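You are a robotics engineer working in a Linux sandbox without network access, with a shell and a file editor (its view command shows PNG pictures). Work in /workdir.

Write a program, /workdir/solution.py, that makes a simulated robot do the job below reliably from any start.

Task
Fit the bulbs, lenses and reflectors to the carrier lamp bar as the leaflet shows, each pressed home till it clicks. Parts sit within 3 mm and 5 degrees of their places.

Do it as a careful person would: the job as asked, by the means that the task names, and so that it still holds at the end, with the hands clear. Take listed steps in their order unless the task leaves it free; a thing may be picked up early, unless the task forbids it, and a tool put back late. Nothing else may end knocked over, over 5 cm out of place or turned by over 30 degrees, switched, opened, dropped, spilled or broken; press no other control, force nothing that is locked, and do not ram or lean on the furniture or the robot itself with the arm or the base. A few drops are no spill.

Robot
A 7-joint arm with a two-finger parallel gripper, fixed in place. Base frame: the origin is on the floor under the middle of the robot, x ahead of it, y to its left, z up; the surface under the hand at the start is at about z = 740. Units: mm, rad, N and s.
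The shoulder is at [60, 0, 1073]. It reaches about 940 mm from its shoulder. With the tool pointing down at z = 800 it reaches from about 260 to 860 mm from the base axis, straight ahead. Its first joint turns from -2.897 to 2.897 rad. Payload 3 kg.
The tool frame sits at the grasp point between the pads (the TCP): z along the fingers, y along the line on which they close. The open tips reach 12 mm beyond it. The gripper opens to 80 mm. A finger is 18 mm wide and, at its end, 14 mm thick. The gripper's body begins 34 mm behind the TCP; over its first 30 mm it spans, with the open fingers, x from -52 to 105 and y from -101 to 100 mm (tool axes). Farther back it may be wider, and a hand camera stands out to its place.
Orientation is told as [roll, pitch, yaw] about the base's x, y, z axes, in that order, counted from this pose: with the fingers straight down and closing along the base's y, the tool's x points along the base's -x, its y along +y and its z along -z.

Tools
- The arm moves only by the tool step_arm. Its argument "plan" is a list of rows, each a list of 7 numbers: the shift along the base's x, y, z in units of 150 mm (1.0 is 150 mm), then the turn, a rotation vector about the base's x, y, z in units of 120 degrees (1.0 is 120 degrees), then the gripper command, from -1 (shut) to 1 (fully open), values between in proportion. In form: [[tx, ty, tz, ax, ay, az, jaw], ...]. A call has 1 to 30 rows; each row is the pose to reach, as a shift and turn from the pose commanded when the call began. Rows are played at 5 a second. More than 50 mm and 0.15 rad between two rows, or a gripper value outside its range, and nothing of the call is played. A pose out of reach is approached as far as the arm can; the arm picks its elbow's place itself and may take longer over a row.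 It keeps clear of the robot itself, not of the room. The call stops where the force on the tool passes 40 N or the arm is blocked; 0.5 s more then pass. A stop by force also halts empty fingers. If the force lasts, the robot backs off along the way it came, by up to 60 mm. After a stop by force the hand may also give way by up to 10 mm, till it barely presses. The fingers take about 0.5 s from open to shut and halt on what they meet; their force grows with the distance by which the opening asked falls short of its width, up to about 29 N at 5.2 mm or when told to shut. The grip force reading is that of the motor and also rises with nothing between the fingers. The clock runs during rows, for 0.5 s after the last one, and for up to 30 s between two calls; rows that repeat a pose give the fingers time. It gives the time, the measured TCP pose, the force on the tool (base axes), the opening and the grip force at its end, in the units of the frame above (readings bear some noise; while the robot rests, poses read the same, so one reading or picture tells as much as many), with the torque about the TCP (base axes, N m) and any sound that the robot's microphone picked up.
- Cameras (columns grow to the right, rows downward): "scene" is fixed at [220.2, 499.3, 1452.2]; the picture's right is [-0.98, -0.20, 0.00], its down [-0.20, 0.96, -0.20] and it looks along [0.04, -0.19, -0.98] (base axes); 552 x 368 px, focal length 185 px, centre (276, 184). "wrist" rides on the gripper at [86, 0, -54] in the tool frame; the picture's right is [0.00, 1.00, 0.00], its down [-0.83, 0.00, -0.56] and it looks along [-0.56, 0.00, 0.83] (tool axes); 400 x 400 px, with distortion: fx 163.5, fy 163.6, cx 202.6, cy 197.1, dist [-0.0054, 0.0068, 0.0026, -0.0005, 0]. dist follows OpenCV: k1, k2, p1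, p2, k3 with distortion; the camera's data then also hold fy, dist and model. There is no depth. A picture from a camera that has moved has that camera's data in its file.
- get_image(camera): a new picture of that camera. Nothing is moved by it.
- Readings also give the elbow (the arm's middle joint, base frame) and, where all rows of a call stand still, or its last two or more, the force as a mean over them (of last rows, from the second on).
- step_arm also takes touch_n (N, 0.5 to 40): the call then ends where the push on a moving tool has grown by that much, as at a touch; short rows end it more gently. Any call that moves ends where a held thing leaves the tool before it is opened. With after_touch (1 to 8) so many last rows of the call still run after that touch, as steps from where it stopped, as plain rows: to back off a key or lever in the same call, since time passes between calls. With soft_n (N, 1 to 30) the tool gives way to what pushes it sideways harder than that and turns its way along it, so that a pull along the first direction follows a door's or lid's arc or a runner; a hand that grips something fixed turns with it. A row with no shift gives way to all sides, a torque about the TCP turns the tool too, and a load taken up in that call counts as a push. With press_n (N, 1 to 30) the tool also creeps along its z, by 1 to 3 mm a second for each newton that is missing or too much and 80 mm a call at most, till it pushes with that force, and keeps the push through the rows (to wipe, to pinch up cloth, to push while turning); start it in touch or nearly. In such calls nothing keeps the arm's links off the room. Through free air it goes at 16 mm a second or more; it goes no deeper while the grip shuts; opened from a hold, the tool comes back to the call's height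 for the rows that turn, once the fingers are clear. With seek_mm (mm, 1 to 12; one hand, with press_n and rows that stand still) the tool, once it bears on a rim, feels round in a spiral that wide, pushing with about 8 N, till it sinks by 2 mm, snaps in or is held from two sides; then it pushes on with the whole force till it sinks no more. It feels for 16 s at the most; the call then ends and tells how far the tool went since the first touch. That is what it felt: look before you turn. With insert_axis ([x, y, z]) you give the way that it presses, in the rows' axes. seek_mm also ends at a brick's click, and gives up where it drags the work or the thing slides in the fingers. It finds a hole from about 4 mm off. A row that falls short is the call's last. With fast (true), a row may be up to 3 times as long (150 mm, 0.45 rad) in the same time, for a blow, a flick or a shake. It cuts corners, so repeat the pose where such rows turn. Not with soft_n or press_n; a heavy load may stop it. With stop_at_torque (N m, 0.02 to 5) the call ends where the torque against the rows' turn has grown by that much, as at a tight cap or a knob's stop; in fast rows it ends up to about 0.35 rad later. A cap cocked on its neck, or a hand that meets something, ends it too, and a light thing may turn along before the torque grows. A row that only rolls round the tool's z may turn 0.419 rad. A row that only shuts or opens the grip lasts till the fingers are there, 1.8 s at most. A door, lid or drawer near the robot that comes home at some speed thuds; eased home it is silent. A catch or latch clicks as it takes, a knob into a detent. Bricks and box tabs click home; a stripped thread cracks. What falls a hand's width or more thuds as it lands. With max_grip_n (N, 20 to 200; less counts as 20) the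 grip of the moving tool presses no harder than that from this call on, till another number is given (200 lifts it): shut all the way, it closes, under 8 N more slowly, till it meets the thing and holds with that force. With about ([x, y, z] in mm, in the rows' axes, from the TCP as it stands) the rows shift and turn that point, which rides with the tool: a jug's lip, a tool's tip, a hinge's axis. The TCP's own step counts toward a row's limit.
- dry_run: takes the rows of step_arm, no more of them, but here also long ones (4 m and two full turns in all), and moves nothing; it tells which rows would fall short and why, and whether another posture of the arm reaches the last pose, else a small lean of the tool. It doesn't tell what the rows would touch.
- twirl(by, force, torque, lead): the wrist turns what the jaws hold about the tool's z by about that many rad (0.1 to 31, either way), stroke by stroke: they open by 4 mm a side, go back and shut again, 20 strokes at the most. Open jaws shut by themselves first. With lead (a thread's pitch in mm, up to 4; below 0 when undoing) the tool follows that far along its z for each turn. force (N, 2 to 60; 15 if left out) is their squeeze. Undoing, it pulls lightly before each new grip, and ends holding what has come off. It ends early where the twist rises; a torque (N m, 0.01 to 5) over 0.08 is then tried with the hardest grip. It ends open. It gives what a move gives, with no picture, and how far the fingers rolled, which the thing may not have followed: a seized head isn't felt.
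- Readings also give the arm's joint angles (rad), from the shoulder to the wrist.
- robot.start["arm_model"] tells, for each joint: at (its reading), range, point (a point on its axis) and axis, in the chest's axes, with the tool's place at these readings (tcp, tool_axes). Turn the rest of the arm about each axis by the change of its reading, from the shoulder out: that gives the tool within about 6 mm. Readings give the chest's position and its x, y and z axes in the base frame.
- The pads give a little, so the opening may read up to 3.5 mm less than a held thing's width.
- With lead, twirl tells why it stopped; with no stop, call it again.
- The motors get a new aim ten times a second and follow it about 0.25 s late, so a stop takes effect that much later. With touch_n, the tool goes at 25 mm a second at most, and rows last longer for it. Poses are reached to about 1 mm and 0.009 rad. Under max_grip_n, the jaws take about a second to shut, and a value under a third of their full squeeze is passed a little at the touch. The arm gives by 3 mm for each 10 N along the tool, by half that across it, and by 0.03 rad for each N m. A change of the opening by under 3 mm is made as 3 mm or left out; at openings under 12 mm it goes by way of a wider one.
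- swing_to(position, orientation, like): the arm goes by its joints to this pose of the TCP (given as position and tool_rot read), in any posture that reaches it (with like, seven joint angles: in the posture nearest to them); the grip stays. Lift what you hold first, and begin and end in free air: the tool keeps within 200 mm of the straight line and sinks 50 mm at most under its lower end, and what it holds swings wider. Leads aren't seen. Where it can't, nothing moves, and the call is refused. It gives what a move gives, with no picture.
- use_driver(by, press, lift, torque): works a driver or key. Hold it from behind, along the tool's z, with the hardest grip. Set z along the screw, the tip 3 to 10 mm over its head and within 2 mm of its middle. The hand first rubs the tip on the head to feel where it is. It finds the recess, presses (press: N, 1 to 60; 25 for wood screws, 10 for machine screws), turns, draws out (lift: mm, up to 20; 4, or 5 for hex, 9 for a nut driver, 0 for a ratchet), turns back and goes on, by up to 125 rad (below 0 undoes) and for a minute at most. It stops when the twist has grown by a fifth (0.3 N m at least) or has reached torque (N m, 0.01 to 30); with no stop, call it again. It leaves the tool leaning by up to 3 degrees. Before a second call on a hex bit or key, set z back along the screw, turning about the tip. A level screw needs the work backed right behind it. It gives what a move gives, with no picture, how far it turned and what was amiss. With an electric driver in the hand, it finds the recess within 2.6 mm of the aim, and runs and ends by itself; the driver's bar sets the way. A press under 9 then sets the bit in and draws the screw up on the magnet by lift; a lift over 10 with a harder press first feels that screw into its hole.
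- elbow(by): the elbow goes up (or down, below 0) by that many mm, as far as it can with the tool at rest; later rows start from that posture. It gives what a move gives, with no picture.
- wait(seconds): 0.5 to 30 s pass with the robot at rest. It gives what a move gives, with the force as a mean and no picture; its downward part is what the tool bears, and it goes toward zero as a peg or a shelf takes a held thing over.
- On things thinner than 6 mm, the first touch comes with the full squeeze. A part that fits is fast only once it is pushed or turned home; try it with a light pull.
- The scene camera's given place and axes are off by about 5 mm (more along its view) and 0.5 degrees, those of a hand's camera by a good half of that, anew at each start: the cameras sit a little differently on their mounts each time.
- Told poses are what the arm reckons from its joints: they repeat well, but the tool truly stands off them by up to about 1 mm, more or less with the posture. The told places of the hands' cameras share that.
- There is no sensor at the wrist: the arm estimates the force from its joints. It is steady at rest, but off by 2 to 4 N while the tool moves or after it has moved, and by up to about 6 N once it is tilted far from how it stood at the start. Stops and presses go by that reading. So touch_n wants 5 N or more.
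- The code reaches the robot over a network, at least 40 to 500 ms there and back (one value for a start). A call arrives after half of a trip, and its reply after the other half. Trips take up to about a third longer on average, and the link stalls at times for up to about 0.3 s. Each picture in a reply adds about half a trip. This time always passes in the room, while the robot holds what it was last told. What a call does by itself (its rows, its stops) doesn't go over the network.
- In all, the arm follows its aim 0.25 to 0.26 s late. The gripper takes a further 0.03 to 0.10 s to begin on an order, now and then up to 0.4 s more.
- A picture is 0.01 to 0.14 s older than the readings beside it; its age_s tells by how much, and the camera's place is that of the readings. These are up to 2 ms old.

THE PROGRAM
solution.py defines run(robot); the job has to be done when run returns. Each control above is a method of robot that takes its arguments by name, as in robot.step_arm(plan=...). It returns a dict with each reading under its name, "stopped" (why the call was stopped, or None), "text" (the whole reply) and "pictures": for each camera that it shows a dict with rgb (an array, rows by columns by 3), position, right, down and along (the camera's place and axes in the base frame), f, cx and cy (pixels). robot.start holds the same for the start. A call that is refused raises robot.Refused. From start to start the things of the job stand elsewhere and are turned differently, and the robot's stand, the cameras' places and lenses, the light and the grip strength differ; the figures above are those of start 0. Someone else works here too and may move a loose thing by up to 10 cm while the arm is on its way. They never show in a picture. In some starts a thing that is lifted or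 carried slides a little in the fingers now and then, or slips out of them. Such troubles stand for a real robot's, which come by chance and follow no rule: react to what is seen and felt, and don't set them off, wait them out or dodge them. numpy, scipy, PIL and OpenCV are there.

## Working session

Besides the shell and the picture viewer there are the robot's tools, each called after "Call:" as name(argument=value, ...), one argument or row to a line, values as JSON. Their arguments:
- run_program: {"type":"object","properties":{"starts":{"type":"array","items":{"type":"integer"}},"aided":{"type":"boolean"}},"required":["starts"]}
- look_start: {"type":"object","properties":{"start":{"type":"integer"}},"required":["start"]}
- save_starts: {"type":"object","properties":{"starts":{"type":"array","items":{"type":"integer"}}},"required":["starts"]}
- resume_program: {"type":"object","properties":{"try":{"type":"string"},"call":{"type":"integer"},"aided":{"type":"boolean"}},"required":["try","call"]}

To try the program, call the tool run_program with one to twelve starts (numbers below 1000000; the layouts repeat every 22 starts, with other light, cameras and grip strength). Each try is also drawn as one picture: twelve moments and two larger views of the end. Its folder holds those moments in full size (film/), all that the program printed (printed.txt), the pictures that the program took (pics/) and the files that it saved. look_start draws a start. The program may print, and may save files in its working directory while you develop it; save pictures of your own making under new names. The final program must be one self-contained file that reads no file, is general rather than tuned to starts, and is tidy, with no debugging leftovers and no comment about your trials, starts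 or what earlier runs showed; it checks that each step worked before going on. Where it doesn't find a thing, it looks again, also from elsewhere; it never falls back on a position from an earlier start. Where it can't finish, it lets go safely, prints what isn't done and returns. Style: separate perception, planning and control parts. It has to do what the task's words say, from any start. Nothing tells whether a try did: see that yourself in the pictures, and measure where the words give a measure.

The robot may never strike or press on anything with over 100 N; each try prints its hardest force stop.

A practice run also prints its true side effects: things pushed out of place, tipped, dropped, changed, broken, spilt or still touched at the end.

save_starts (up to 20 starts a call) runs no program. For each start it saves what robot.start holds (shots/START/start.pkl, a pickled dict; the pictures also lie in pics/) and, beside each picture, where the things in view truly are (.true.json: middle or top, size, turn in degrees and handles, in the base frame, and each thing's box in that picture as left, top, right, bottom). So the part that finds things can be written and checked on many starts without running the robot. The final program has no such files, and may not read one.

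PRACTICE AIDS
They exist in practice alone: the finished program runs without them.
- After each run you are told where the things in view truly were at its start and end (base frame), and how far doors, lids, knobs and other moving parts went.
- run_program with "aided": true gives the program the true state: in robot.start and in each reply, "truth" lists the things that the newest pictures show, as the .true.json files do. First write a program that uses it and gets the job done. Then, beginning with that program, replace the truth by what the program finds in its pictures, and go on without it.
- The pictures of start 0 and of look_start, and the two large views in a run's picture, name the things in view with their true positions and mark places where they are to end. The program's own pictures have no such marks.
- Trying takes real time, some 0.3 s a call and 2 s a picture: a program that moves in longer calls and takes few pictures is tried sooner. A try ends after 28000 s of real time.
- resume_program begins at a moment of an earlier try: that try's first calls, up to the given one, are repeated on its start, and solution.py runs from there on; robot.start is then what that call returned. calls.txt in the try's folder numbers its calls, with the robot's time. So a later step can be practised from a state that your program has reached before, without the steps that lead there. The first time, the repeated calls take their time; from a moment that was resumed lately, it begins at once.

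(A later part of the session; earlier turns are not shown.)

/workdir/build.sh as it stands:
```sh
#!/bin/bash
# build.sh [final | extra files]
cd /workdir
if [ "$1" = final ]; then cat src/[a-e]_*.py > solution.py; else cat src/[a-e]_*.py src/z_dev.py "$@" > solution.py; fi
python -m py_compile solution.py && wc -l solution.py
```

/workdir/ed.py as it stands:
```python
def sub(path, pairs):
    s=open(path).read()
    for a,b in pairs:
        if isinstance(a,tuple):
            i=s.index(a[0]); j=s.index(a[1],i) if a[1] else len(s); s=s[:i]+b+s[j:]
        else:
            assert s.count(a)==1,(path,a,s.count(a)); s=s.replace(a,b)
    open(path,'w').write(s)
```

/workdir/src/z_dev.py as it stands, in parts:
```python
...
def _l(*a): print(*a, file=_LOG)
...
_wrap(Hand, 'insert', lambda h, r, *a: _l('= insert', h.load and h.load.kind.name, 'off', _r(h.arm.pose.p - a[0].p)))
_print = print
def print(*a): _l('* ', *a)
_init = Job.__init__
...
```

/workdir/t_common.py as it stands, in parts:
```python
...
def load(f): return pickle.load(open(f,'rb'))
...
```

View /workdir/v/a.png

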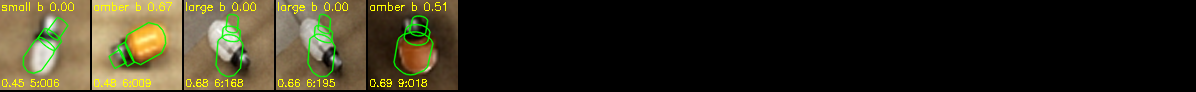

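Call:
run_program(
  starts=[44,45,46,47,48,49,50,51,52,53,54],
  aided=true,
)

```text
start 44: the program crashed; ended at 0 s after 0 calls; force stops 0; side effects: none; picture: runs/015_start44/film.png
truly, at the start (base frame, mm): carrier lamp bar middle [306.0, 518.0, 759.0], turned -45.0 degrees; small bulb middle [248.0, 470.0, 747.0], turned 145.0 degrees; large bulb middle [489.0, 460.0, 749.0], turned 68.0 degrees; amber bulb middle [255.0, 696.0, 750.0], turned -8.0 degrees; small bulb middle [381.0, 555.0, 747.0], turned 21.0 degrees; large bulb middle [74.0, 454.0, 749.0], turned 174.0 degrees; amber bulb middle [552.0, 427.0, 749.0], turned 74.0 degrees; round reflector middle [3.0, 791.0, 746.0], turned -25.0 degrees; red lens middle [-68.0, 696.0, 765.0], turned 37.0 degrees; amber lens middle [181.0, 847.0, 765.0], turned -118.0 degrees; round reflector middle [429.0, 196.0, 746.0], turned -117.0 degrees; red lens middle [692.0, 252.0, 765.0], turned 73.0 degrees; amber lens middle [685.0, 490.0, 765.0], turned -7.0 degrees; bulb block middle [285.0, 356.0, 747.0], turned -45.0 degrees
truly, at the end (base frame, mm): carrier lamp bar middle [306.0, 518.0, 759.0], turned -45.0 degrees; small bulb middle [248.0, 470.0, 747.0], turned 145.0 degrees; large bulb middle [489.0, 460.0, 749.0], turned 68.0 degrees; amber bulb middle [255.0, 696.0, 750.0], turned -8.0 degrees; small bulb middle [381.0, 555.0, 747.0], turned 21.0 degrees; large bulb middle [74.0, 454.0, 749.0], turned 174.0 degrees; amber bulb middle [552.0, 427.0, 749.0], turned 74.0 degrees; round reflector middle [3.0, 791.0, 746.0], turned -25.0 degrees; red lens middle [-68.0, 696.0, 765.0], turned 37.0 degrees; amber lens middle [181.0, 847.0, 765.0], turned -118.0 degrees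; round reflector middle [429.0, 196.0, 746.0], turned -117.0 degrees; red lens middle [692.0, 252.0, 765.0], turned 73.0 degrees; amber lens middle [685.0, 490.0, 765.0], turned -7.0 degrees; bulb block middle [285.0, 356.0, 747.0], turned -45.0 degrees
Traceback (most recent call last):
  File "solution.py", line 1805, in run
    try: globals().get('experiment', _run)(SPY)
         ~~~~~~~~~~~~~~~~~~~~~~~~~~~~~~~~~^^^^^
  File "solution.py", line 1729, in run
    job.work()
    ~~~~~~~~^^
  File "solution.py", line 1712, in work
    self.survey()
    ~~~~~~~~~~~^^
  File "solution.py", line 1768, in g
    _l('>', name, *[(x.kind.name, _r(x.pose.p), round(np.degrees(x.pose.yaw)), 'q%.2f' % x.quality) if isinstance(x, Part) else x.name if isinstance(x, Kind) else ('cost %.1f' % x.cost, _r(x.pose.p), 'z', _r(x.pose.R[:, 2], 2), x.opening) if isinstance(x, Reach) else _r(x.p) if isinstance(x, Pose) else x if isinstance(x, (int, float)) else '' for x in a])
    ~~^^^^^^^^^^^^^^^^^^^^^^^^^^^^^^^^^^^^^^^^^^^^^^^^^^^^^^^^^^^^^^^^^^^^^^^^^^^^^^^^^^^^^^^^^^^^^^^^^^^^^^^^^^^^^^^^^^^^^^^^^^^^^^^^^^^^^^^^^^^^^^^^^^^^^^^^^^^^^^^^^^^^^^^^^^^^^^^^^^^^^^^^^^^^^^^^^^^^^^^^^^^^^^^^^^^^^^^^^^^^^^^^^^^^^^^^^^^^^^^^^^^^^^^^^^^^^^^^^^^^^^^^^^^^^^^^^^^^^^^^^^^^^^^^^^^^^^^^^^^^^^^^^^^^^^^^^^^^^^^^^^^^^^^^^^^^^^^^^^^^^^^^^^^^^^^
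  File "solution.py", line 1740, in _l
    def _l(*a): print(*a, file=_LOG)
                ~~~~~^^^^^^^^^^^^^^^
TypeError: print() got an unexpected keyword argument 'file'

During handling of the above exception, another exception occurred:

Traceback (most recent call last):
  File "solution.py", line 1806, in run
    except Exception: _l(traceback.format_exc()); _print(traceback.format_exc()[-400:])
                      ~~^^^^^^^^^^^^^^^^^^^^^^^^
  File "solution.py", line 1740, in _l
    def _l(*a): print(*a, file=_LOG)
                ~~~~~^^^^^^^^^^^^^^^
TypeError: print() got an unexpected keyword argument 'file'

start 45: the program crashed; ended at 0 s after 0 calls; force stops 0; side effects: none; picture: runs/015_start45/film.png
truly, at the start (base frame, mm): carrier lamp bar middle [398.0, 496.0, 759.0], turned 136.0 degrees; small bulb middle [149.0, 411.0, 747.0], turned -115.0 degrees; large bulb middle [199.0, 322.0, 749.0], turned -106.0 degrees; amber bulb middle [264.0, 488.0, 749.0], turned 155.0 degrees; small bulb middle [433.0, 298.0, 747.0], turned 75.0 degrees; large bulb middle [409.0, 350.0, 749.0], turned -118.0 degrees; amber bulb middle [416.0, 108.0, 749.0], turned -149.0 degrees; round reflector middle [238.0, 844.0, 746.0], turned -47.0 degrees; red lens middle [99.0, 512.0, 765.0], turned -112.0 degrees; amber lens middle [88.0, 673.0, 765.0], turned -121.0 degrees; round reflector middle [614.0, 172.0, 746.0], turned -162.0 degrees; red lens middle [589.0, 38.0, 765.0], turned -127.0 degrees; amber lens middle [772.0, 199.0, 765.0], turned -67.0 degrees; bulb block middle [214.0, 426.0, 747.0], turned -45.0 degrees; bulb block middle [356.0, 285.0, 747.0], turned -45.0 degrees; leaflet middle [580.0, 637.0, 873.0], turned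 -58.0 degrees
truly, at the end (base frame, mm): carrier lamp bar middle [398.0, 496.0, 759.0], turned 136.0 degrees; small bulb middle [149.0, 411.0, 747.0], turned -115.0 degrees; large bulb middle [199.0, 322.0, 749.0], turned -106.0 degrees; amber bulb middle [264.0, 488.0, 749.0], turned 155.0 degrees; small bulb middle [433.0, 298.0, 747.0], turned 75.0 degrees; large bulb middle [409.0, 350.0, 749.0], turned -118.0 degrees; amber bulb middle [416.0, 108.0, 749.0], turned -149.0 degrees; round reflector middle [238.0, 844.0, 746.0], turned -47.0 degrees; red lens middle [99.0, 512.0, 765.0], turned -112.0 degrees; amber lens middle [88.0, 673.0, 765.0], turned -121.0 degrees; round reflector middle [614.0, 172.0, 746.0], turned -162.0 degrees; red lens middle [589.0, 38.0, 765.0], turned -127.0 degrees; amber lens middle [772.0, 199.0, 765.0], turned -67.0 degrees; bulb block middle [214.0, 426.0, 747.0], turned -45.0 degrees; bulb block middle [356.0, 285.0, 747.0], turned -45.0 degrees; leaflet middle [580.0, 637.0, 873.0], turned -58.0 degrees
Traceback (most recent call last):
  File "solution.py", line 1805, in run
    try: globals().get('experiment', _run)(SPY)
         ~~~~~~~~~~~~~~~~~~~~~~~~~~~~~~~~~^^^^^
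  File "solution.py", line 1729, in run
    job.work()
    ~~~~~~~~^^
  File "solution.py", line 1712, in work
    self.survey()
    ~~~~~~~~~~~^^
  File "solution.py", line 1768, in g
    _l('>', name, *[(x.kind.name, _r(x.pose.p), round(np.degrees(x.pose.yaw)), 'q%.2f' % x.quality) if isinstance(x, Part) else x.name if isinstance(x, Kind) else ('cost %.1f' % x.cost, _r(x.pose.p), 'z', _r(x.pose.R[:, 2], 2), x.opening) if isinstance(x, Reach) else _r(x.p) if isinstance(x, Pose) else x if isinstance(x, (int, float)) else '' for x in a])
    ~~^^^^^^^^^^^^^^^^^^^^^^^^^^^^^^^^^^^^^^^^^^^^^^^^^^^^^^^^^^^^^^^^^^^^^^^^^^^^^^^^^^^^^^^^^^^^^^^^^^^^^^^^^^^^^^^^^^^^^^^^^^^^^^^^^^^^^^^^^^^^^^^^^^^^^^^^^^^^^^^^^^^^^^^^^^^^^^^^^^^^^^^^^^^^^^^^^^^^^^^^^^^^^^^^^^^^^^^^^^^^^^^^^^^^^^^^^^^^^^^^^^^^^^^^^^^^^^^^^^^^^^^^^^^^^^^^^^^^^^^^^^^^^^^^^^^^^^^^^^^^^^^^^^^^^^^^^^^^^^^^^^^^^^^^^^^^^^^^^^^^^^^^^^^^^^^
  File "solution.py", line 1740, in _l
    def _l(*a): print(*a, file=_LOG)
                ~~~~~^^^^^^^^^^^^^^^
TypeError: print() got an unexpected keyword argument 'file'

During handling of the above exception, another exception occurred:

Traceback (most recent call last):
  File "solution.py", line 1806, in run
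    except Exception: _l(traceback.format_exc()); _print(traceback.format_exc()[-400:])
                      ~~^^^^^^^^^^^^^^^^^^^^^^^^
  File "solution.py", line 1740, in _l
    def _l(*a): print(*a, file=_LOG)
                ~~~~~^^^^^^^^^^^^^^^
TypeError: print() got an unexpected keyword argument 'file'

start 46: the program crashed; ended at 0 s after 0 calls; force stops 0; side effects: none; picture: runs/015_start46/film.png
truly, at the start (base frame, mm): carrier lamp bar middle [382.0, 533.0, 759.0], turned -48.0 degrees; small bulb middle [253.0, 299.0, 747.0], turned -25.0 degrees; large bulb middle [161.0, 561.0, 749.0], turned 150.0 degrees; amber bulb middle [350.0, 374.0, 749.0], turned -125.0 degrees; small bulb middle [197.0, 334.0, 747.0], turned -31.0 degrees; large bulb middle [575.0, 144.0, 749.0], turned -8.0 degrees; amber bulb middle [323.0, 449.0, 749.0], turned 45.0 degrees; round reflector middle [76.0, 433.0, 746.0], turned 4.0 degrees; red lens middle [-22.0, 614.0, 765.0], turned 56.0 degrees; amber lens middle [29.0, 713.0, 765.0], turned 69.0 degrees; round reflector middle [551.0, -1.0, 746.0], turned -24.0 degrees; red lens middle [529.0, 227.0, 765.0], turned 128.0 degrees; amber lens middle [657.0, 218.0, 765.0], turned -132.0 degrees; bulb block middle [214.0, 426.0, 747.0], turned -45.0 degrees
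truly, at the end (base frame, mm): carrier lamp bar middle [382.0, 533.0, 759.0], turned -48.0 degrees; small bulb middle [253.0, 299.0, 747.0], turned -25.0 degrees; large bulb middle [161.0, 561.0, 749.0], turned 150.0 degrees; amber bulb middle [350.0, 374.0, 749.0], turned -125.0 degrees; small bulb middle [197.0, 334.0, 747.0], turned -31.0 degrees; large bulb middle [575.0, 144.0, 749.0], turned -8.0 degrees; amber bulb middle [323.0, 449.0, 749.0], turned 45.0 degrees; round reflector middle [76.0, 433.0, 746.0], turned 4.0 degrees; red lens middle [-22.0, 614.0, 765.0], turned 56.0 degrees; amber lens middle [29.0, 713.0, 765.0], turned 69.0 degrees; round reflector middle [551.0, -1.0, 746.0], turned -24.0 degrees; red lens middle [529.0, 227.0, 765.0], turned 128.0 degrees; amber lens middle [657.0, 218.0, 765.0], turned -132.0 degrees; bulb block middle [214.0, 426.0, 747.0], turned -45.0 degrees
Traceback (most recent call last):
  File "solution.py", line 1805, in run
    try: globals().get('experiment', _run)(SPY)
         ~~~~~~~~~~~~~~~~~~~~~~~~~~~~~~~~~^^^^^
  File "solution.py", line 1729, in run
    job.work()
    ~~~~~~~~^^
  File "solution.py", line 1712, in work
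    self.survey()
    ~~~~~~~~~~~^^
  File "solution.py", line 1768, in g
    _l('>', name, *[(x.kind.name, _r(x.pose.p), round(np.degrees(x.pose.yaw)), 'q%.2f' % x.quality) if isinstance(x, Part) else x.name if isinstance(x, Kind) else ('cost %.1f' % x.cost, _r(x.pose.p), 'z', _r(x.pose.R[:, 2], 2), x.opening) if isinstance(x, Reach) else _r(x.p) if isinstance(x, Pose) else x if isinstance(x, (int, float)) else '' for x in a])
    ~~^^^^^^^^^^^^^^^^^^^^^^^^^^^^^^^^^^^^^^^^^^^^^^^^^^^^^^^^^^^^^^^^^^^^^^^^^^^^^^^^^^^^^^^^^^^^^^^^^^^^^^^^^^^^^^^^^^^^^^^^^^^^^^^^^^^^^^^^^^^^^^^^^^^^^^^^^^^^^^^^^^^^^^^^^^^^^^^^^^^^^^^^^^^^^^^^^^^^^^^^^^^^^^^^^^^^^^^^^^^^^^^^^^^^^^^^^^^^^^^^^^^^^^^^^^^^^^^^^^^^^^^^^^^^^^^^^^^^^^^^^^^^^^^^^^^^^^^^^^^^^^^^^^^^^^^^^^^^^^^^^^^^^^^^^^^^^^^^^^^^^^^^^^^^^^^
  File "solution.py", line 1740, in _l
    def _l(*a): print(*a, file=_LOG)
                ~~~~~^^^^^^^^^^^^^^^
TypeError: print() got an unexpected keyword argument 'file'

During handling of the above exception, another exception occurred:

Traceback (most recent call last):
  File "solution.py", line 1806, in run
    except Exception: _l(traceback.format_exc()); _print(traceback.format_exc()[-400:])
                      ~~^^^^^^^^^^^^^^^^^^^^^^^^
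  File "solution.py", line 1740, in _l
    def _l(*a): print(*a, file=_LOG)
                ~~~~~^^^^^^^^^^^^^^^
TypeError: print() got an unexpected keyword argument 'file'

start 47: the program crashed; ended at 0 s after 0 calls; force stops 0; side effects: none; picture: runs/015_start47/film.png
truly, at the start (base frame, mm): carrier lamp bar middle [558.0, 483.0, 759.0], turned -44.0 degrees; small bulb middle [438.0, 735.0, 747.0], turned 71.0 degrees; large bulb middle [497.0, 260.0, 749.0], turned -81.0 degrees; amber bulb middle [294.0, 639.0, 749.0], turned -147.0 degrees; small bulb middle [561.0, 347.0, 747.0], turned 27.0 degrees; large bulb middle [657.0, 256.0, 749.0], turned -64.0 degrees; amber bulb middle [698.0, 148.0, 749.0], turned -137.0 degrees; round reflector middle [348.0, 814.0, 746.0], turned 15.0 degrees; red lens middle [265.0, 546.0, 765.0], turned 159.0 degrees; amber lens middle [207.0, 697.0, 765.0], turned 105.0 degrees; round reflector middle [599.0, 178.0, 746.0], turned -180.0 degrees; red lens middle [821.0, 379.0, 765.0], turned 134.0 degrees; amber lens middle [814.0, 231.0, 765.0], turned -100.0 degrees; bulb block middle [391.0, 462.0, 747.0], turned -45.0 degrees
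truly, at the end (base frame, mm): carrier lamp bar middle [558.0, 483.0, 759.0], turned -44.0 degrees; small bulb middle [438.0, 735.0, 747.0], turned 71.0 degrees; large bulb middle [497.0, 260.0, 749.0], turned -81.0 degrees; amber bulb middle [294.0, 639.0, 749.0], turned -147.0 degrees; small bulb middle [561.0, 347.0, 747.0], turned 27.0 degrees; large bulb middle [657.0, 256.0, 749.0], turned -64.0 degrees; amber bulb middle [698.0, 148.0, 749.0], turned -137.0 degrees; round reflector middle [348.0, 814.0, 746.0], turned 15.0 degrees; red lens middle [265.0, 546.0, 765.0], turned 159.0 degrees; amber lens middle [207.0, 697.0, 765.0], turned 105.0 degrees; round reflector middle [599.0, 178.0, 746.0], turned -180.0 degrees; red lens middle [821.0, 379.0, 765.0], turned 134.0 degrees; amber lens middle [814.0, 231.0, 765.0], turned -100.0 degrees; bulb block middle [391.0, 462.0, 747.0], turned -45.0 degrees
Traceback (most recent call last):
  File "solution.py", line 1805, in run
    try: globals().get('experiment', _run)(SPY)
         ~~~~~~~~~~~~~~~~~~~~~~~~~~~~~~~~~^^^^^
  File "solution.py", line 1729, in run
    job.work()
    ~~~~~~~~^^
  File "solution.py", line 1712, in work
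    self.survey()
    ~~~~~~~~~~~^^
  File "solution.py", line 1768, in g
    _l('>', name, *[(x.kind.name, _r(x.pose.p), round(np.degrees(x.pose.yaw)), 'q%.2f' % x.quality) if isinstance(x, Part) else x.name if isinstance(x, Kind) else ('cost %.1f' % x.cost, _r(x.pose.p), 'z', _r(x.pose.R[:, 2], 2), x.opening) if isinstance(x, Reach) else _r(x.p) if isinstance(x, Pose) else x if isinstance(x, (int, float)) else '' for x in a])
    ~~^^^^^^^^^^^^^^^^^^^^^^^^^^^^^^^^^^^^^^^^^^^^^^^^^^^^^^^^^^^^^^^^^^^^^^^^^^^^^^^^^^^^^^^^^^^^^^^^^^^^^^^^^^^^^^^^^^^^^^^^^^^^^^^^^^^^^^^^^^^^^^^^^^^^^^^^^^^^^^^^^^^^^^^^^^^^^^^^^^^^^^^^^^^^^^^^^^^^^^^^^^^^^^^^^^^^^^^^^^^^^^^^^^^^^^^^^^^^^^^^^^^^^^^^^^^^^^^^^^^^^^^^^^^^^^^^^^^^^^^^^^^^^^^^^^^^^^^^^^^^^^^^^^^^^^^^^^^^^^^^^^^^^^^^^^^^^^^^^^^^^^^^^^^^^^^
  File "solution.py", line 1740, in _l
    def _l(*a): print(*a, file=_LOG)
                ~~~~~^^^^^^^^^^^^^^^
TypeError: print() got an unexpected keyword argument 'file'

During handling of the above exception, another exception occurred:

Traceback (most recent call last):
  File "solution.py", line 1806, in run
    except Exception: _l(traceback.format_exc()); _print(traceback.format_exc()[-400:])
                      ~~^^^^^^^^^^^^^^^^^^^^^^^^
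  File "solution.py", line 1740, in _l
    def _l(*a): print(*a, file=_LOG)
                ~~~~~^^^^^^^^^^^^^^^
TypeError: print() got an unexpected keyword argument 'file'

start 48: the program crashed; ended at 0 s after 0 calls; force stops 0; side effects: none; picture: runs/015_start48/film.png
truly, at the start (base frame, mm): carrier lamp bar middle [561.0, 336.0, 759.0], turned -45.0 degrees; large bulb middle [378.0, 415.0, 749.0], turned -77.0 degrees; amber bulb middle [661.0, 110.0, 749.0], turned -109.0 degrees; small bulb middle [815.0, 94.0, 747.0], turned 14.0 degrees; large bulb middle [384.0, 217.0, 749.0], turned -138.0 degrees; amber bulb middle [618.0, 392.0, 749.0], turned -72.0 degrees; round reflector middle [470.0, 611.0, 746.0], turned 93.0 degrees; red lens middle [254.0, 416.0, 765.0], turned 20.0 degrees; amber lens middle [182.0, 485.0, 765.0], turned 142.0 degrees; round reflector middle [854.0, 34.0, 746.0], turned 79.0 degrees; red lens middle [736.0, -22.0, 765.0], turned -127.0 degrees; amber lens middle [649.0, 17.0, 765.0], turned -6.0 degrees; bulb block middle [391.0, 320.0, 747.0], turned -45.0 degrees; bulb block middle [532.0, 179.0, 747.0], turned -45.0 degrees
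truly, at the end (base frame, mm): carrier lamp bar middle [561.0, 336.0, 759.0], turned -45.0 degrees; large bulb middle [378.0, 415.0, 749.0], turned -77.0 degrees; amber bulb middle [661.0, 110.0, 749.0], turned -109.0 degrees; small bulb middle [815.0, 94.0, 747.0], turned 14.0 degrees; large bulb middle [384.0, 217.0, 749.0], turned -138.0 degrees; amber bulb middle [618.0, 392.0, 749.0], turned -72.0 degrees; round reflector middle [470.0, 611.0, 746.0], turned 93.0 degrees; red lens middle [254.0, 416.0, 765.0], turned 20.0 degrees; amber lens middle [182.0, 485.0, 765.0], turned 142.0 degrees; round reflector middle [854.0, 34.0, 746.0], turned 79.0 degrees; red lens middle [736.0, -22.0, 765.0], turned -127.0 degrees; amber lens middle [649.0, 17.0, 765.0], turned -6.0 degrees; bulb block middle [391.0, 320.0, 747.0], turned -45.0 degrees; bulb block middle [532.0, 179.0, 747.0], turned -45.0 degrees
Traceback (most recent call last):
  File "solution.py", line 1805, in run
    try: globals().get('experiment', _run)(SPY)
         ~~~~~~~~~~~~~~~~~~~~~~~~~~~~~~~~~^^^^^
  File "solution.py", line 1729, in run
    job.work()
    ~~~~~~~~^^
  File "solution.py", line 1712, in work
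    self.survey()
    ~~~~~~~~~~~^^
  File "solution.py", line 1768, in g
    _l('>', name, *[(x.kind.name, _r(x.pose.p), round(np.degrees(x.pose.yaw)), 'q%.2f' % x.quality) if isinstance(x, Part) else x.name if isinstance(x, Kind) else ('cost %.1f' % x.cost, _r(x.pose.p), 'z', _r(x.pose.R[:, 2], 2), x.opening) if isinstance(x, Reach) else _r(x.p) if isinstance(x, Pose) else x if isinstance(x, (int, float)) else '' for x in a])
    ~~^^^^^^^^^^^^^^^^^^^^^^^^^^^^^^^^^^^^^^^^^^^^^^^^^^^^^^^^^^^^^^^^^^^^^^^^^^^^^^^^^^^^^^^^^^^^^^^^^^^^^^^^^^^^^^^^^^^^^^^^^^^^^^^^^^^^^^^^^^^^^^^^^^^^^^^^^^^^^^^^^^^^^^^^^^^^^^^^^^^^^^^^^^^^^^^^^^^^^^^^^^^^^^^^^^^^^^^^^^^^^^^^^^^^^^^^^^^^^^^^^^^^^^^^^^^^^^^^^^^^^^^^^^^^^^^^^^^^^^^^^^^^^^^^^^^^^^^^^^^^^^^^^^^^^^^^^^^^^^^^^^^^^^^^^^^^^^^^^^^^^^^^^^^^^^^
  File "solution.py", line 1740, in _l
    def _l(*a): print(*a, file=_LOG)
                ~~~~~^^^^^^^^^^^^^^^
TypeError: print() got an unexpected keyword argument 'file'

During handling of the above exception, another exception occurred:

Traceback (most recent call last):
  File "solution.py", line 1806, in run
    except Exception: _l(traceback.format_exc()); _print(traceback.format_exc()[-400:])
                      ~~^^^^^^^^^^^^^^^^^^^^^^^^
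  File "solution.py", line 1740, in _l
    def _l(*a): print(*a, file=_LOG)
                ~~~~~^^^^^^^^^^^^^^^
TypeError: print() got an unexpected keyword argument 'file'

start 49: the program crashed; ended at 0 s after 0 calls; force stops 0; side effects: none; picture: runs/015_start49/film.png
truly, at the start (base frame, mm): carrier lamp bar middle [534.0, 332.0, 759.0], turned -46.0 degrees; small bulb middle [382.0, 206.0, 747.0], turned -147.0 degrees; large bulb middle [307.0, 317.0, 749.0], turned -121.0 degrees; amber bulb middle [578.0, 481.0, 749.0], turned -120.0 degrees; large bulb middle [616.0, 399.0, 749.0], turned -46.0 degrees; amber bulb middle [526.0, 130.0, 749.0], turned 36.0 degrees; round reflector middle [435.0, 611.0, 746.0], turned 166.0 degrees; red lens middle [163.0, 576.0, 765.0], turned -4.0 degrees; amber lens middle [508.0, 523.0, 765.0], turned -64.0 degrees; round reflector middle [897.0, 238.0, 746.0], turned -29.0 degrees; red lens middle [678.0, -5.0, 765.0], turned -146.0 degrees; amber lens middle [783.0, 36.0, 765.0], turned 59.0 degrees; bulb block middle [391.0, 320.0, 747.0], turned -45.0 degrees; bulb block middle [482.0, 151.0, 747.0], turned -64.0 degrees; leaflet middle [744.0, 532.0, 873.0], turned -49.0 degrees
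truly, at the end (base frame, mm): carrier lamp bar middle [534.0, 332.0, 759.0], turned -46.0 degrees; small bulb middle [382.0, 206.0, 747.0], turned -147.0 degrees; large bulb middle [307.0, 317.0, 749.0], turned -121.0 degrees; amber bulb middle [578.0, 481.0, 749.0], turned -120.0 degrees; large bulb middle [616.0, 399.0, 749.0], turned -46.0 degrees; amber bulb middle [526.0, 130.0, 749.0], turned 36.0 degrees; round reflector middle [435.0, 611.0, 746.0], turned 166.0 degrees; red lens middle [163.0, 576.0, 765.0], turned -4.0 degrees; amber lens middle [508.0, 523.0, 765.0], turned -64.0 degrees; round reflector middle [897.0, 238.0, 746.0], turned -29.0 degrees; red lens middle [678.0, -5.0, 765.0], turned -146.0 degrees; amber lens middle [783.0, 36.0, 765.0], turned 59.0 degrees; bulb block middle [391.0, 320.0, 747.0], turned -45.0 degrees; bulb block middle [482.0, 151.0, 747.0], turned -64.0 degrees; leaflet middle [744.0, 532.0, 873.0], turned -49.0 degrees
Traceback (most recent call last):
  File "solution.py", line 1805, in run
    try: globals().get('experiment', _run)(SPY)
         ~~~~~~~~~~~~~~~~~~~~~~~~~~~~~~~~~^^^^^
  File "solution.py", line 1729, in run
    job.work()
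    ~~~~~~~~^^
  File "solution.py", line 1712, in work
    self.survey()
    ~~~~~~~~~~~^^
  File "solution.py", line 1768, in g
    _l('>', name, *[(x.kind.name, _r(x.pose.p), round(np.degrees(x.pose.yaw)), 'q%.2f' % x.quality) if isinstance(x, Part) else x.name if isinstance(x, Kind) else ('cost %.1f' % x.cost, _r(x.pose.p), 'z', _r(x.pose.R[:, 2], 2), x.opening) if isinstance(x, Reach) else _r(x.p) if isinstance(x, Pose) else x if isinstance(x, (int, float)) else '' for x in a])
    ~~^^^^^^^^^^^^^^^^^^^^^^^^^^^^^^^^^^^^^^^^^^^^^^^^^^^^^^^^^^^^^^^^^^^^^^^^^^^^^^^^^^^^^^^^^^^^^^^^^^^^^^^^^^^^^^^^^^^^^^^^^^^^^^^^^^^^^^^^^^^^^^^^^^^^^^^^^^^^^^^^^^^^^^^^^^^^^^^^^^^^^^^^^^^^^^^^^^^^^^^^^^^^^^^^^^^^^^^^^^^^^^^^^^^^^^^^^^^^^^^^^^^^^^^^^^^^^^^^^^^^^^^^^^^^^^^^^^^^^^^^^^^^^^^^^^^^^^^^^^^^^^^^^^^^^^^^^^^^^^^^^^^^^^^^^^^^^^^^^^^^^^^^^^^^^^^
  File "solution.py", line 1740, in _l
    def _l(*a): print(*a, file=_LOG)
                ~~~~~^^^^^^^^^^^^^^^
TypeError: print() got an unexpected keyword argument 'file'

During handling of the above exception, another exception occurred:

Traceback (most recent call last):
  File "solution.py", line 1806, in run
    except Exception: _l(traceback.format_exc()); _print(traceback.format_exc()[-400:])
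                      ~~^^^^^^^^^^^^^^^^^^^^^^^^
  File "solution.py", line 1740, in _l
    def _l(*a): print(*a, file=_LOG)
                ~~~~~^^^^^^^^^^^^^^^
TypeError: print() got an unexpected keyword argument 'file'

start 50: the program crashed; ended at 0 s after 0 calls; force stops 0; side effects: none; picture: runs/015_start50/film.png
truly, at the start (base frame, mm): carrier lamp bar middle [481.0, 542.0, 759.0], turned -43.0 degrees; small bulb middle [325.0, 436.0, 747.0], turned 84.0 degrees; large bulb middle [637.0, 545.0, 749.0], turned -20.0 degrees; amber bulb middle [439.0, 313.0, 749.0], turned -132.0 degrees; small bulb middle [502.0, 641.0, 747.0], turned -85.0 degrees; large bulb middle [729.0, 284.0, 749.0], turned -117.0 degrees; amber bulb middle [413.0, 369.0, 749.0], turned -109.0 degrees; round reflector middle [166.0, 798.0, 746.0], turned 44.0 degrees; red lens middle [251.0, 601.0, 765.0], turned 68.0 degrees; amber lens middle [121.0, 667.0, 765.0], turned 44.0 degrees; round reflector middle [789.0, 387.0, 746.0], turned 55.0 degrees; red lens middle [594.0, 194.0, 765.0], turned 37.0 degrees; amber lens middle [764.0, 146.0, 765.0], turned 84.0 degrees; bulb block middle [355.0, 497.0, 747.0], turned -45.0 degrees
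truly, at the end (base frame, mm): carrier lamp bar middle [481.0, 542.0, 759.0], turned -43.0 degrees; small bulb middle [325.0, 436.0, 747.0], turned 84.0 degrees; large bulb middle [637.0, 545.0, 749.0], turned -20.0 degrees; amber bulb middle [439.0, 313.0, 749.0], turned -132.0 degrees; small bulb middle [502.0, 641.0, 747.0], turned -85.0 degrees; large bulb middle [729.0, 284.0, 749.0], turned -117.0 degrees; amber bulb middle [413.0, 369.0, 749.0], turned -109.0 degrees; round reflector middle [166.0, 798.0, 746.0], turned 44.0 degrees; red lens middle [251.0, 601.0, 765.0], turned 68.0 degrees; amber lens middle [121.0, 667.0, 765.0], turned 44.0 degrees; round reflector middle [789.0, 387.0, 746.0], turned 55.0 degrees; red lens middle [594.0, 194.0, 765.0], turned 37.0 degrees; amber lens middle [764.0, 146.0, 765.0], turned 84.0 degrees; bulb block middle [355.0, 497.0, 747.0], turned -45.0 degrees
Traceback (most recent call last):
  File "solution.py", line 1805, in run
    try: globals().get('experiment', _run)(SPY)
         ~~~~~~~~~~~~~~~~~~~~~~~~~~~~~~~~~^^^^^
  File "solution.py", line 1729, in run
    job.work()
    ~~~~~~~~^^
  File "solution.py", line 1712, in work
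    self.survey()
    ~~~~~~~~~~~^^
  File "solution.py", line 1768, in g
    _l('>', name, *[(x.kind.name, _r(x.pose.p), round(np.degrees(x.pose.yaw)), 'q%.2f' % x.quality) if isinstance(x, Part) else x.name if isinstance(x, Kind) else ('cost %.1f' % x.cost, _r(x.pose.p), 'z', _r(x.pose.R[:, 2], 2), x.opening) if isinstance(x, Reach) else _r(x.p) if isinstance(x, Pose) else x if isinstance(x, (int, float)) else '' for x in a])
    ~~^^^^^^^^^^^^^^^^^^^^^^^^^^^^^^^^^^^^^^^^^^^^^^^^^^^^^^^^^^^^^^^^^^^^^^^^^^^^^^^^^^^^^^^^^^^^^^^^^^^^^^^^^^^^^^^^^^^^^^^^^^^^^^^^^^^^^^^^^^^^^^^^^^^^^^^^^^^^^^^^^^^^^^^^^^^^^^^^^^^^^^^^^^^^^^^^^^^^^^^^^^^^^^^^^^^^^^^^^^^^^^^^^^^^^^^^^^^^^^^^^^^^^^^^^^^^^^^^^^^^^^^^^^^^^^^^^^^^^^^^^^^^^^^^^^^^^^^^^^^^^^^^^^^^^^^^^^^^^^^^^^^^^^^^^^^^^^^^^^^^^^^^^^^^^^^
  File "solution.py", line 1740, in _l
    def _l(*a): print(*a, file=_LOG)
                ~~~~~^^^^^^^^^^^^^^^
TypeError: print() got an unexpected keyword argument 'file'

During handling of the above exception, another exception occurred:

Traceback (most recent call last):
  File "solution.py", line 1806, in run
    except Exception: _l(traceback.format_exc()); _print(traceback.format_exc()[-400:])
                      ~~^^^^^^^^^^^^^^^^^^^^^^^^
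  File "solution.py", line 1740, in _l
    def _l(*a): print(*a, file=_LOG)
                ~~~~~^^^^^^^^^^^^^^^
TypeError: print() got an unexpected keyword argument 'file'

start 51: the program crashed; ended at 0 s after 0 calls; force stops 0; side effects: none; picture: runs/015_start51/film.png
truly, at the start (base frame, mm): carrier lamp bar middle [377.0, 448.0, 759.0], turned -45.0 degrees; small bulb middle [431.0, 538.0, 747.0], turned -86.0 degrees; large bulb middle [332.0, 385.0, 750.0], turned -43.0 degrees; amber bulb middle [147.0, 393.0, 749.0], turned -87.0 degrees; small bulb middle [367.0, 362.0, 747.0], turned 122.0 degrees; large bulb middle [479.0, 482.0, 749.0], turned 95.0 degrees; amber bulb middle [319.0, 240.0, 749.0], turned 109.0 degrees; round reflector middle [163.0, 786.0, 746.0], turned 119.0 degrees; red lens middle [18.0, 594.0, 765.0], turned 108.0 degrees; amber lens middle [-14.0, 772.0, 765.0], turned 64.0 degrees; round reflector middle [685.0, 245.0, 746.0], turned 53.0 degrees; red lens middle [427.0, 157.0, 765.0], turned -104.0 degrees; amber lens middle [673.0, 131.0, 765.0], turned 133.0 degrees; bulb block middle [356.0, 285.0, 747.0], turned -45.0 degrees; bulb block middle [214.0, 426.0, 747.0], turned -45.0 degrees; leaflet middle [593.0, 599.0, 873.0], turned -37.0 degrees
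truly, at the end (base frame, mm): carrier lamp bar middle [377.0, 448.0, 759.0], turned -45.0 degrees; small bulb middle [431.0, 538.0, 747.0], turned -86.0 degrees; large bulb middle [332.0, 385.0, 750.0], turned -43.0 degrees; amber bulb middle [147.0, 393.0, 749.0], turned -87.0 degrees; small bulb middle [367.0, 362.0, 747.0], turned 122.0 degrees; large bulb middle [479.0, 482.0, 749.0], turned 95.0 degrees; amber bulb middle [319.0, 240.0, 749.0], turned 109.0 degrees; round reflector middle [163.0, 786.0, 746.0], turned 119.0 degrees; red lens middle [18.0, 594.0, 765.0], turned 108.0 degrees; amber lens middle [-14.0, 772.0, 765.0], turned 64.0 degrees; round reflector middle [685.0, 245.0, 746.0], turned 53.0 degrees; red lens middle [427.0, 157.0, 765.0], turned -104.0 degrees; amber lens middle [673.0, 131.0, 765.0], turned 133.0 degrees; bulb block middle [356.0, 285.0, 747.0], turned -45.0 degrees; bulb block middle [214.0, 426.0, 747.0], turned -45.0 degrees; leaflet middle [593.0, 599.0, 873.0], turned -37.0 degrees
Traceback (most recent call last):
  File "solution.py", line 1805, in run
    try: globals().get('experiment', _run)(SPY)
         ~~~~~~~~~~~~~~~~~~~~~~~~~~~~~~~~~^^^^^
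  File "solution.py", line 1729, in run
    job.work()
    ~~~~~~~~^^
  File "solution.py", line 1712, in work
    self.survey()
    ~~~~~~~~~~~^^
  File "solution.py", line 1768, in g
    _l('>', name, *[(x.kind.name, _r(x.pose.p), round(np.degrees(x.pose.yaw)), 'q%.2f' % x.quality) if isinstance(x, Part) else x.name if isinstance(x, Kind) else ('cost %.1f' % x.cost, _r(x.pose.p), 'z', _r(x.pose.R[:, 2], 2), x.opening) if isinstance(x, Reach) else _r(x.p) if isinstance(x, Pose) else x if isinstance(x, (int, float)) else '' for x in a])
    ~~^^^^^^^^^^^^^^^^^^^^^^^^^^^^^^^^^^^^^^^^^^^^^^^^^^^^^^^^^^^^^^^^^^^^^^^^^^^^^^^^^^^^^^^^^^^^^^^^^^^^^^^^^^^^^^^^^^^^^^^^^^^^^^^^^^^^^^^^^^^^^^^^^^^^^^^^^^^^^^^^^^^^^^^^^^^^^^^^^^^^^^^^^^^^^^^^^^^^^^^^^^^^^^^^^^^^^^^^^^^^^^^^^^^^^^^^^^^^^^^^^^^^^^^^^^^^^^^^^^^^^^^^^^^^^^^^^^^^^^^^^^^^^^^^^^^^^^^^^^^^^^^^^^^^^^^^^^^^^^^^^^^^^^^^^^^^^^^^^^^^^^^^^^^^^^^
  File "solution.py", line 1740, in _l
    def _l(*a): print(*a, file=_LOG)
                ~~~~~^^^^^^^^^^^^^^^
TypeError: print() got an unexpected keyword argument 'file'

During handling of the above exception, another exception occurred:

Traceback (most recent call last):
  File "solution.py", line 1806, in run
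    except Exception: _l(traceback.format_exc()); _print(traceback.format_exc()[-400:])
                      ~~^^^^^^^^^^^^^^^^^^^^^^^^
  File "solution.py", line 1740, in _l
    def _l(*a): print(*a, file=_LOG)
                ~~~~~^^^^^^^^^^^^^^^
TypeError: print() got an unexpected keyword argument 'file'

start 52: the program crashed; ended at 0 s after 0 calls; force stops 0; side effects: none; picture: runs/015_start52/film.png
truly, at the start (base frame, mm): carrier lamp bar middle [473.0, 335.0, 759.0], turned -44.0 degrees; small bulb middle [490.0, 429.0, 747.0], turned -126.0 degrees; large bulb middle [568.0, 363.0, 749.0], turned -106.0 degrees; amber bulb middle [436.0, 489.0, 749.0], turned -64.0 degrees; small bulb middle [339.0, 205.0, 747.0], turned 150.0 degrees; large bulb middle [679.0, 313.0, 749.0], turned -33.0 degrees; amber bulb middle [750.0, 293.0, 749.0], turned -99.0 degrees; round reflector middle [303.0, 670.0, 746.0], turned 12.0 degrees; red lens middle [138.0, 465.0, 765.0], turned 49.0 degrees; amber lens middle [166.0, 789.0, 765.0], turned 175.0 degrees; round reflector middle [594.0, 30.0, 746.0], turned 121.0 degrees; red lens middle [491.0, 84.0, 765.0], turned -22.0 degrees; amber lens middle [783.0, 104.0, 765.0], turned -111.0 degrees; bulb block middle [426.0, 214.0, 747.0], turned -45.0 degrees; bulb block middle [285.0, 356.0, 747.0], turned -45.0 degrees
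truly, at the end (base frame, mm): carrier lamp bar middle [473.0, 335.0, 759.0], turned -44.0 degrees; small bulb middle [490.0, 429.0, 747.0], turned -126.0 degrees; large bulb middle [568.0, 363.0, 749.0], turned -106.0 degrees; amber bulb middle [436.0, 489.0, 749.0], turned -64.0 degrees; small bulb middle [339.0, 205.0, 747.0], turned 150.0 degrees; large bulb middle [679.0, 313.0, 749.0], turned -33.0 degrees; amber bulb middle [750.0, 293.0, 749.0], turned -99.0 degrees; round reflector middle [303.0, 670.0, 746.0], turned 12.0 degrees; red lens middle [138.0, 465.0, 765.0], turned 49.0 degrees; amber lens middle [166.0, 789.0, 765.0], turned 175.0 degrees; round reflector middle [594.0, 30.0, 746.0], turned 121.0 degrees; red lens middle [491.0, 84.0, 765.0], turned -22.0 degrees; amber lens middle [783.0, 104.0, 765.0], turned -111.0 degrees; bulb block middle [426.0, 214.0, 747.0], turned -45.0 degrees; bulb block middle [285.0, 356.0, 747.0], turned -45.0 degrees
Traceback (most recent call last):
  File "solution.py", line 1805, in run
    try: globals().get('experiment', _run)(SPY)
         ~~~~~~~~~~~~~~~~~~~~~~~~~~~~~~~~~^^^^^
  File "solution.py", line 1729, in run
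    job.work()
    ~~~~~~~~^^
  File "solution.py", line 1712, in work
    self.survey()
    ~~~~~~~~~~~^^
  File "solution.py", line 1768, in g
    _l('>', name, *[(x.kind.name, _r(x.pose.p), round(np.degrees(x.pose.yaw)), 'q%.2f' % x.quality) if isinstance(x, Part) else x.name if isinstance(x, Kind) else ('cost %.1f' % x.cost, _r(x.pose.p), 'z', _r(x.pose.R[:, 2], 2), x.opening) if isinstance(x, Reach) else _r(x.p) if isinstance(x, Pose) else x if isinstance(x, (int, float)) else '' for x in a])
    ~~^^^^^^^^^^^^^^^^^^^^^^^^^^^^^^^^^^^^^^^^^^^^^^^^^^^^^^^^^^^^^^^^^^^^^^^^^^^^^^^^^^^^^^^^^^^^^^^^^^^^^^^^^^^^^^^^^^^^^^^^^^^^^^^^^^^^^^^^^^^^^^^^^^^^^^^^^^^^^^^^^^^^^^^^^^^^^^^^^^^^^^^^^^^^^^^^^^^^^^^^^^^^^^^^^^^^^^^^^^^^^^^^^^^^^^^^^^^^^^^^^^^^^^^^^^^^^^^^^^^^^^^^^^^^^^^^^^^^^^^^^^^^^^^^^^^^^^^^^^^^^^^^^^^^^^^^^^^^^^^^^^^^^^^^^^^^^^^^^^^^^^^^^^^^^^^
  File "solution.py", line 1740, in _l
    def _l(*a): print(*a, file=_LOG)
                ~~~~~^^^^^^^^^^^^^^^
TypeError: print() got an unexpected keyword argument 'file'

During handling of the above exception, another exception occurred:

Traceback (most recent call last):
  File "solution.py", line 1806, in run
    except Exception: _l(traceback.format_exc()); _print(traceback.format_exc()[-400:])
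                      ~~^^^^^^^^^^^^^^^^^^^^^^^^
  File "solution.py", line 1740, in _l
    def _l(*a): print(*a, file=_LOG)
                ~~~~~^^^^^^^^^^^^^^^
TypeError: print() got an unexpected keyword argument 'file'

start 53: the program crashed; ended at 0 s after 0 calls; force stops 0; side effects: none; picture: runs/015_start53/film.png
truly, at the start (base frame, mm): carrier lamp bar middle [518.0, 377.0, 759.0], turned -45.0 degrees; small bulb middle [465.0, 326.0, 747.0], turned 95.0 degrees; large bulb middle [575.0, 459.0, 749.0], turned 157.0 degrees; amber bulb middle [499.0, 542.0, 749.0], turned -159.0 degrees; small bulb middle [794.0, 197.0, 747.0], turned -17.0 degrees; large bulb middle [438.0, 179.0, 749.0], turned -153.0 degrees; amber bulb middle [757.0, 256.0, 749.0], turned -68.0 degrees; round reflector middle [154.0, 647.0, 746.0], turned 59.0 degrees; red lens middle [257.0, 456.0, 765.0], turned -97.0 degrees; amber lens middle [353.0, 739.0, 765.0], turned -139.0 degrees; round reflector middle [670.0, 364.0, 746.0], turned 60.0 degrees; red lens middle [608.0, 108.0, 765.0], turned -64.0 degrees; amber lens middle [853.0, 72.0, 765.0], turned 168.0 degrees; bulb block middle [356.0, 356.0, 747.0], turned -45.0 degrees; bulb block middle [497.0, 214.0, 747.0], turned -45.0 degrees
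truly, at the end (base frame, mm): carrier lamp bar middle [518.0, 377.0, 759.0], turned -45.0 degrees; small bulb middle [465.0, 326.0, 747.0], turned 95.0 degrees; large bulb middle [575.0, 459.0, 749.0], turned 157.0 degrees; amber bulb middle [499.0, 542.0, 749.0], turned -159.0 degrees; small bulb middle [794.0, 197.0, 747.0], turned -17.0 degrees; large bulb middle [438.0, 179.0, 749.0], turned -153.0 degrees; amber bulb middle [757.0, 256.0, 749.0], turned -68.0 degrees; round reflector middle [154.0, 647.0, 746.0], turned 59.0 degrees; red lens middle [257.0, 456.0, 765.0], turned -97.0 degrees; amber lens middle [353.0, 739.0, 765.0], turned -139.0 degrees; round reflector middle [670.0, 364.0, 746.0], turned 60.0 degrees; red lens middle [608.0, 108.0, 765.0], turned -64.0 degrees; amber lens middle [853.0, 72.0, 765.0], turned 168.0 degrees; bulb block middle [356.0, 356.0, 747.0], turned -45.0 degrees; bulb block middle [497.0, 214.0, 747.0], turned -45.0 degrees
Traceback (most recent call last):
  File "solution.py", line 1805, in run
    try: globals().get('experiment', _run)(SPY)
         ~~~~~~~~~~~~~~~~~~~~~~~~~~~~~~~~~^^^^^
  File "solution.py", line 1729, in run
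    job.work()
    ~~~~~~~~^^
  File "solution.py", line 1712, in work
    self.survey()
    ~~~~~~~~~~~^^
  File "solution.py", line 1768, in g
    _l('>', name, *[(x.kind.name, _r(x.pose.p), round(np.degrees(x.pose.yaw)), 'q%.2f' % x.quality) if isinstance(x, Part) else x.name if isinstance(x, Kind) else ('cost %.1f' % x.cost, _r(x.pose.p), 'z', _r(x.pose.R[:, 2], 2), x.opening) if isinstance(x, Reach) else _r(x.p) if isinstance(x, Pose) else x if isinstance(x, (int, float)) else '' for x in a])
    ~~^^^^^^^^^^^^^^^^^^^^^^^^^^^^^^^^^^^^^^^^^^^^^^^^^^^^^^^^^^^^^^^^^^^^^^^^^^^^^^^^^^^^^^^^^^^^^^^^^^^^^^^^^^^^^^^^^^^^^^^^^^^^^^^^^^^^^^^^^^^^^^^^^^^^^^^^^^^^^^^^^^^^^^^^^^^^^^^^^^^^^^^^^^^^^^^^^^^^^^^^^^^^^^^^^^^^^^^^^^^^^^^^^^^^^^^^^^^^^^^^^^^^^^^^^^^^^^^^^^^^^^^^^^^^^^^^^^^^^^^^^^^^^^^^^^^^^^^^^^^^^^^^^^^^^^^^^^^^^^^^^^^^^^^^^^^^^^^^^^^^^^^^^^^^^^^
  File "solution.py", line 1740, in _l
    def _l(*a): print(*a, file=_LOG)
                ~~~~~^^^^^^^^^^^^^^^
TypeError: print() got an unexpected keyword argument 'file'

During handling of the above exception, another exception occurred:

Traceback (most recent call last):
  File "solution.py", line 1806, in run
    except Exception: _l(traceback.format_exc()); _print(traceback.format_exc()[-400:])
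                      ~~^^^^^^^^^^^^^^^^^^^^^^^^
  File "solution.py", line 1740, in _l
    def _l(*a): print(*a, file=_LOG)
                ~~~~~^^^^^^^^^^^^^^^
TypeError: print() got an unexpected keyword argument 'file'

start 54: the program crashed; ended at 0 s after 0 calls; force stops 0; side effects: none; picture: runs/015_start54/film.png
truly, at the start (base frame, mm): carrier lamp bar middle [683.0, -100.0, 759.0], turned -90.0 degrees; small bulb middle [766.0, 192.0, 747.0], turned -115.0 degrees; large bulb middle [491.0, -108.0, 749.0], turned 117.0 degrees; amber bulb middle [605.0, -5.0, 749.0], turned 91.0 degrees; amber bulb middle [801.0, -300.0, 749.0], turned -91.0 degrees; round reflector middle [485.0, 30.0, 746.0], turned -148.0 degrees; red lens middle [529.0, 224.0, 765.0], turned -87.0 degrees; amber lens middle [701.0, 303.0, 765.0], turned 53.0 degrees; round reflector middle [644.0, -457.0, 746.0], turned -95.0 degrees; red lens middle [475.0, -201.0, 765.0], turned -76.0 degrees; amber lens middle [888.0, -307.0, 765.0], turned -19.0 degrees; bulb block middle [553.0, -200.0, 747.0], turned -90.0 degrees
truly, at the end (base frame, mm): carrier lamp bar middle [683.0, -100.0, 759.0], turned -90.0 degrees; small bulb middle [766.0, 192.0, 747.0], turned -115.0 degrees; large bulb middle [491.0, -108.0, 749.0], turned 117.0 degrees; amber bulb middle [605.0, -5.0, 749.0], turned 91.0 degrees; amber bulb middle [801.0, -300.0, 749.0], turned -91.0 degrees; round reflector middle [485.0, 30.0, 746.0], turned -148.0 degrees; red lens middle [529.0, 224.0, 765.0], turned -87.0 degrees; amber lens middle [701.0, 303.0, 765.0], turned 53.0 degrees; round reflector middle [644.0, -457.0, 746.0], turned -95.0 degrees; red lens middle [475.0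, -201.0, 765.0], turned -76.0 degrees; amber lens middle [888.0, -307.0, 765.0], turned -19.0 degrees; bulb block middle [553.0, -200.0, 747.0], turned -90.0 degrees
Traceback (most recent call last):
  File "solution.py", line 1805, in run
    try: globals().get('experiment', _run)(SPY)
         ~~~~~~~~~~~~~~~~~~~~~~~~~~~~~~~~~^^^^^
  File "solution.py", line 1729, in run
    job.work()
    ~~~~~~~~^^
  File "solution.py", line 1712, in work
    self.survey()
    ~~~~~~~~~~~^^
  File "solution.py", line 1768, in g
    _l('>', name, *[(x.kind.name, _r(x.pose.p), round(np.degrees(x.pose.yaw)), 'q%.2f' % x.quality) if isinstance(x, Part) else x.name if isinstance(x, Kind) else ('cost %.1f' % x.cost, _r(x.pose.p), 'z', _r(x.pose.R[:, 2], 2), x.opening) if isinstance(x, Reach) else _r(x.p) if isinstance(x, Pose) else x if isinstance(x, (int, float)) else '' for x in a])
    ~~^^^^^^^^^^^^^^^^^^^^^^^^^^^^^^^^^^^^^^^^^^^^^^^^^^^^^^^^^^^^^^^^^^^^^^^^^^^^^^^^^^^^^^^^^^^^^^^^^^^^^^^^^^^^^^^^^^^^^^^^^^^^^^^^^^^^^^^^^^^^^^^^^^^^^^^^^^^^^^^^^^^^^^^^^^^^^^^^^^^^^^^^^^^^^^^^^^^^^^^^^^^^^^^^^^^^^^^^^^^^^^^^^^^^^^^^^^^^^^^^^^^^^^^^^^^^^^^^^^^^^^^^^^^^^^^^^^^^^^^^^^^^^^^^^^^^^^^^^^^^^^^^^^^^^^^^^^^^^^^^^^^^^^^^^^^^^^^^^^^^^^^^^^^^^^^
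  File "solution.py", line 1740, in _l
    def _l(*a): print(*a, file=_LOG)
                ~~~~~^^^^^^^^^^^^^^^
TypeError: print() got an unexpected keyword argument 'file'

During handling of the above exception, another exception occurred:

Traceback (most recent call last):
  File "solution.py", line 1806, in run
    except Exception: _l(traceback.format_exc()); _print(traceback.format_exc()[-400:])
                      ~~^^^^^^^^^^^^^^^^^^^^^^^^
  File "solution.py", line 1740, in _l
    def _l(*a): print(*a, file=_LOG)
                ~~~~~^^^^^^^^^^^^^^^
TypeError: print() got an unexpected keyword argument 'file'
```

```bash
cd /workdir; export OMP_NUM_THREADS=1 OPENBLAS_NUM_THREADS=1; python - <<'E'
from ed import sub
sub('src/z_dev.py',[("def _l(*a): print(*a, file=_LOG)","_print = print\ndef _l(*a): _print(*a, file=_LOG)"),("_print = print\ndef print","def print"),
("_print(traceback.format_exc()[-400:])","_print(traceback.format_exc()[-200:])")])
E
cat > smoke.py <<'E'
import pickle,runpy,os
os.makedirs('/tmp/smoke',exist_ok=True); st=pickle.load(open('/workdir/shots/0/start.pkl','rb')); os.chdir('/tmp/smoke')
class R:
    start=st
    class Refused(Exception): pass
    def __getattr__(s,n):
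        def f(**k): print('smoke ok:',n); os._exit(0)
        return f
runpy.run_path('/workdir/solution.py')['run'](R())
E
echo 'python -u smoke.py' >> build.sh; ./build.sh
```

```text
1807 solution.py
smoke ok: swing_to
```

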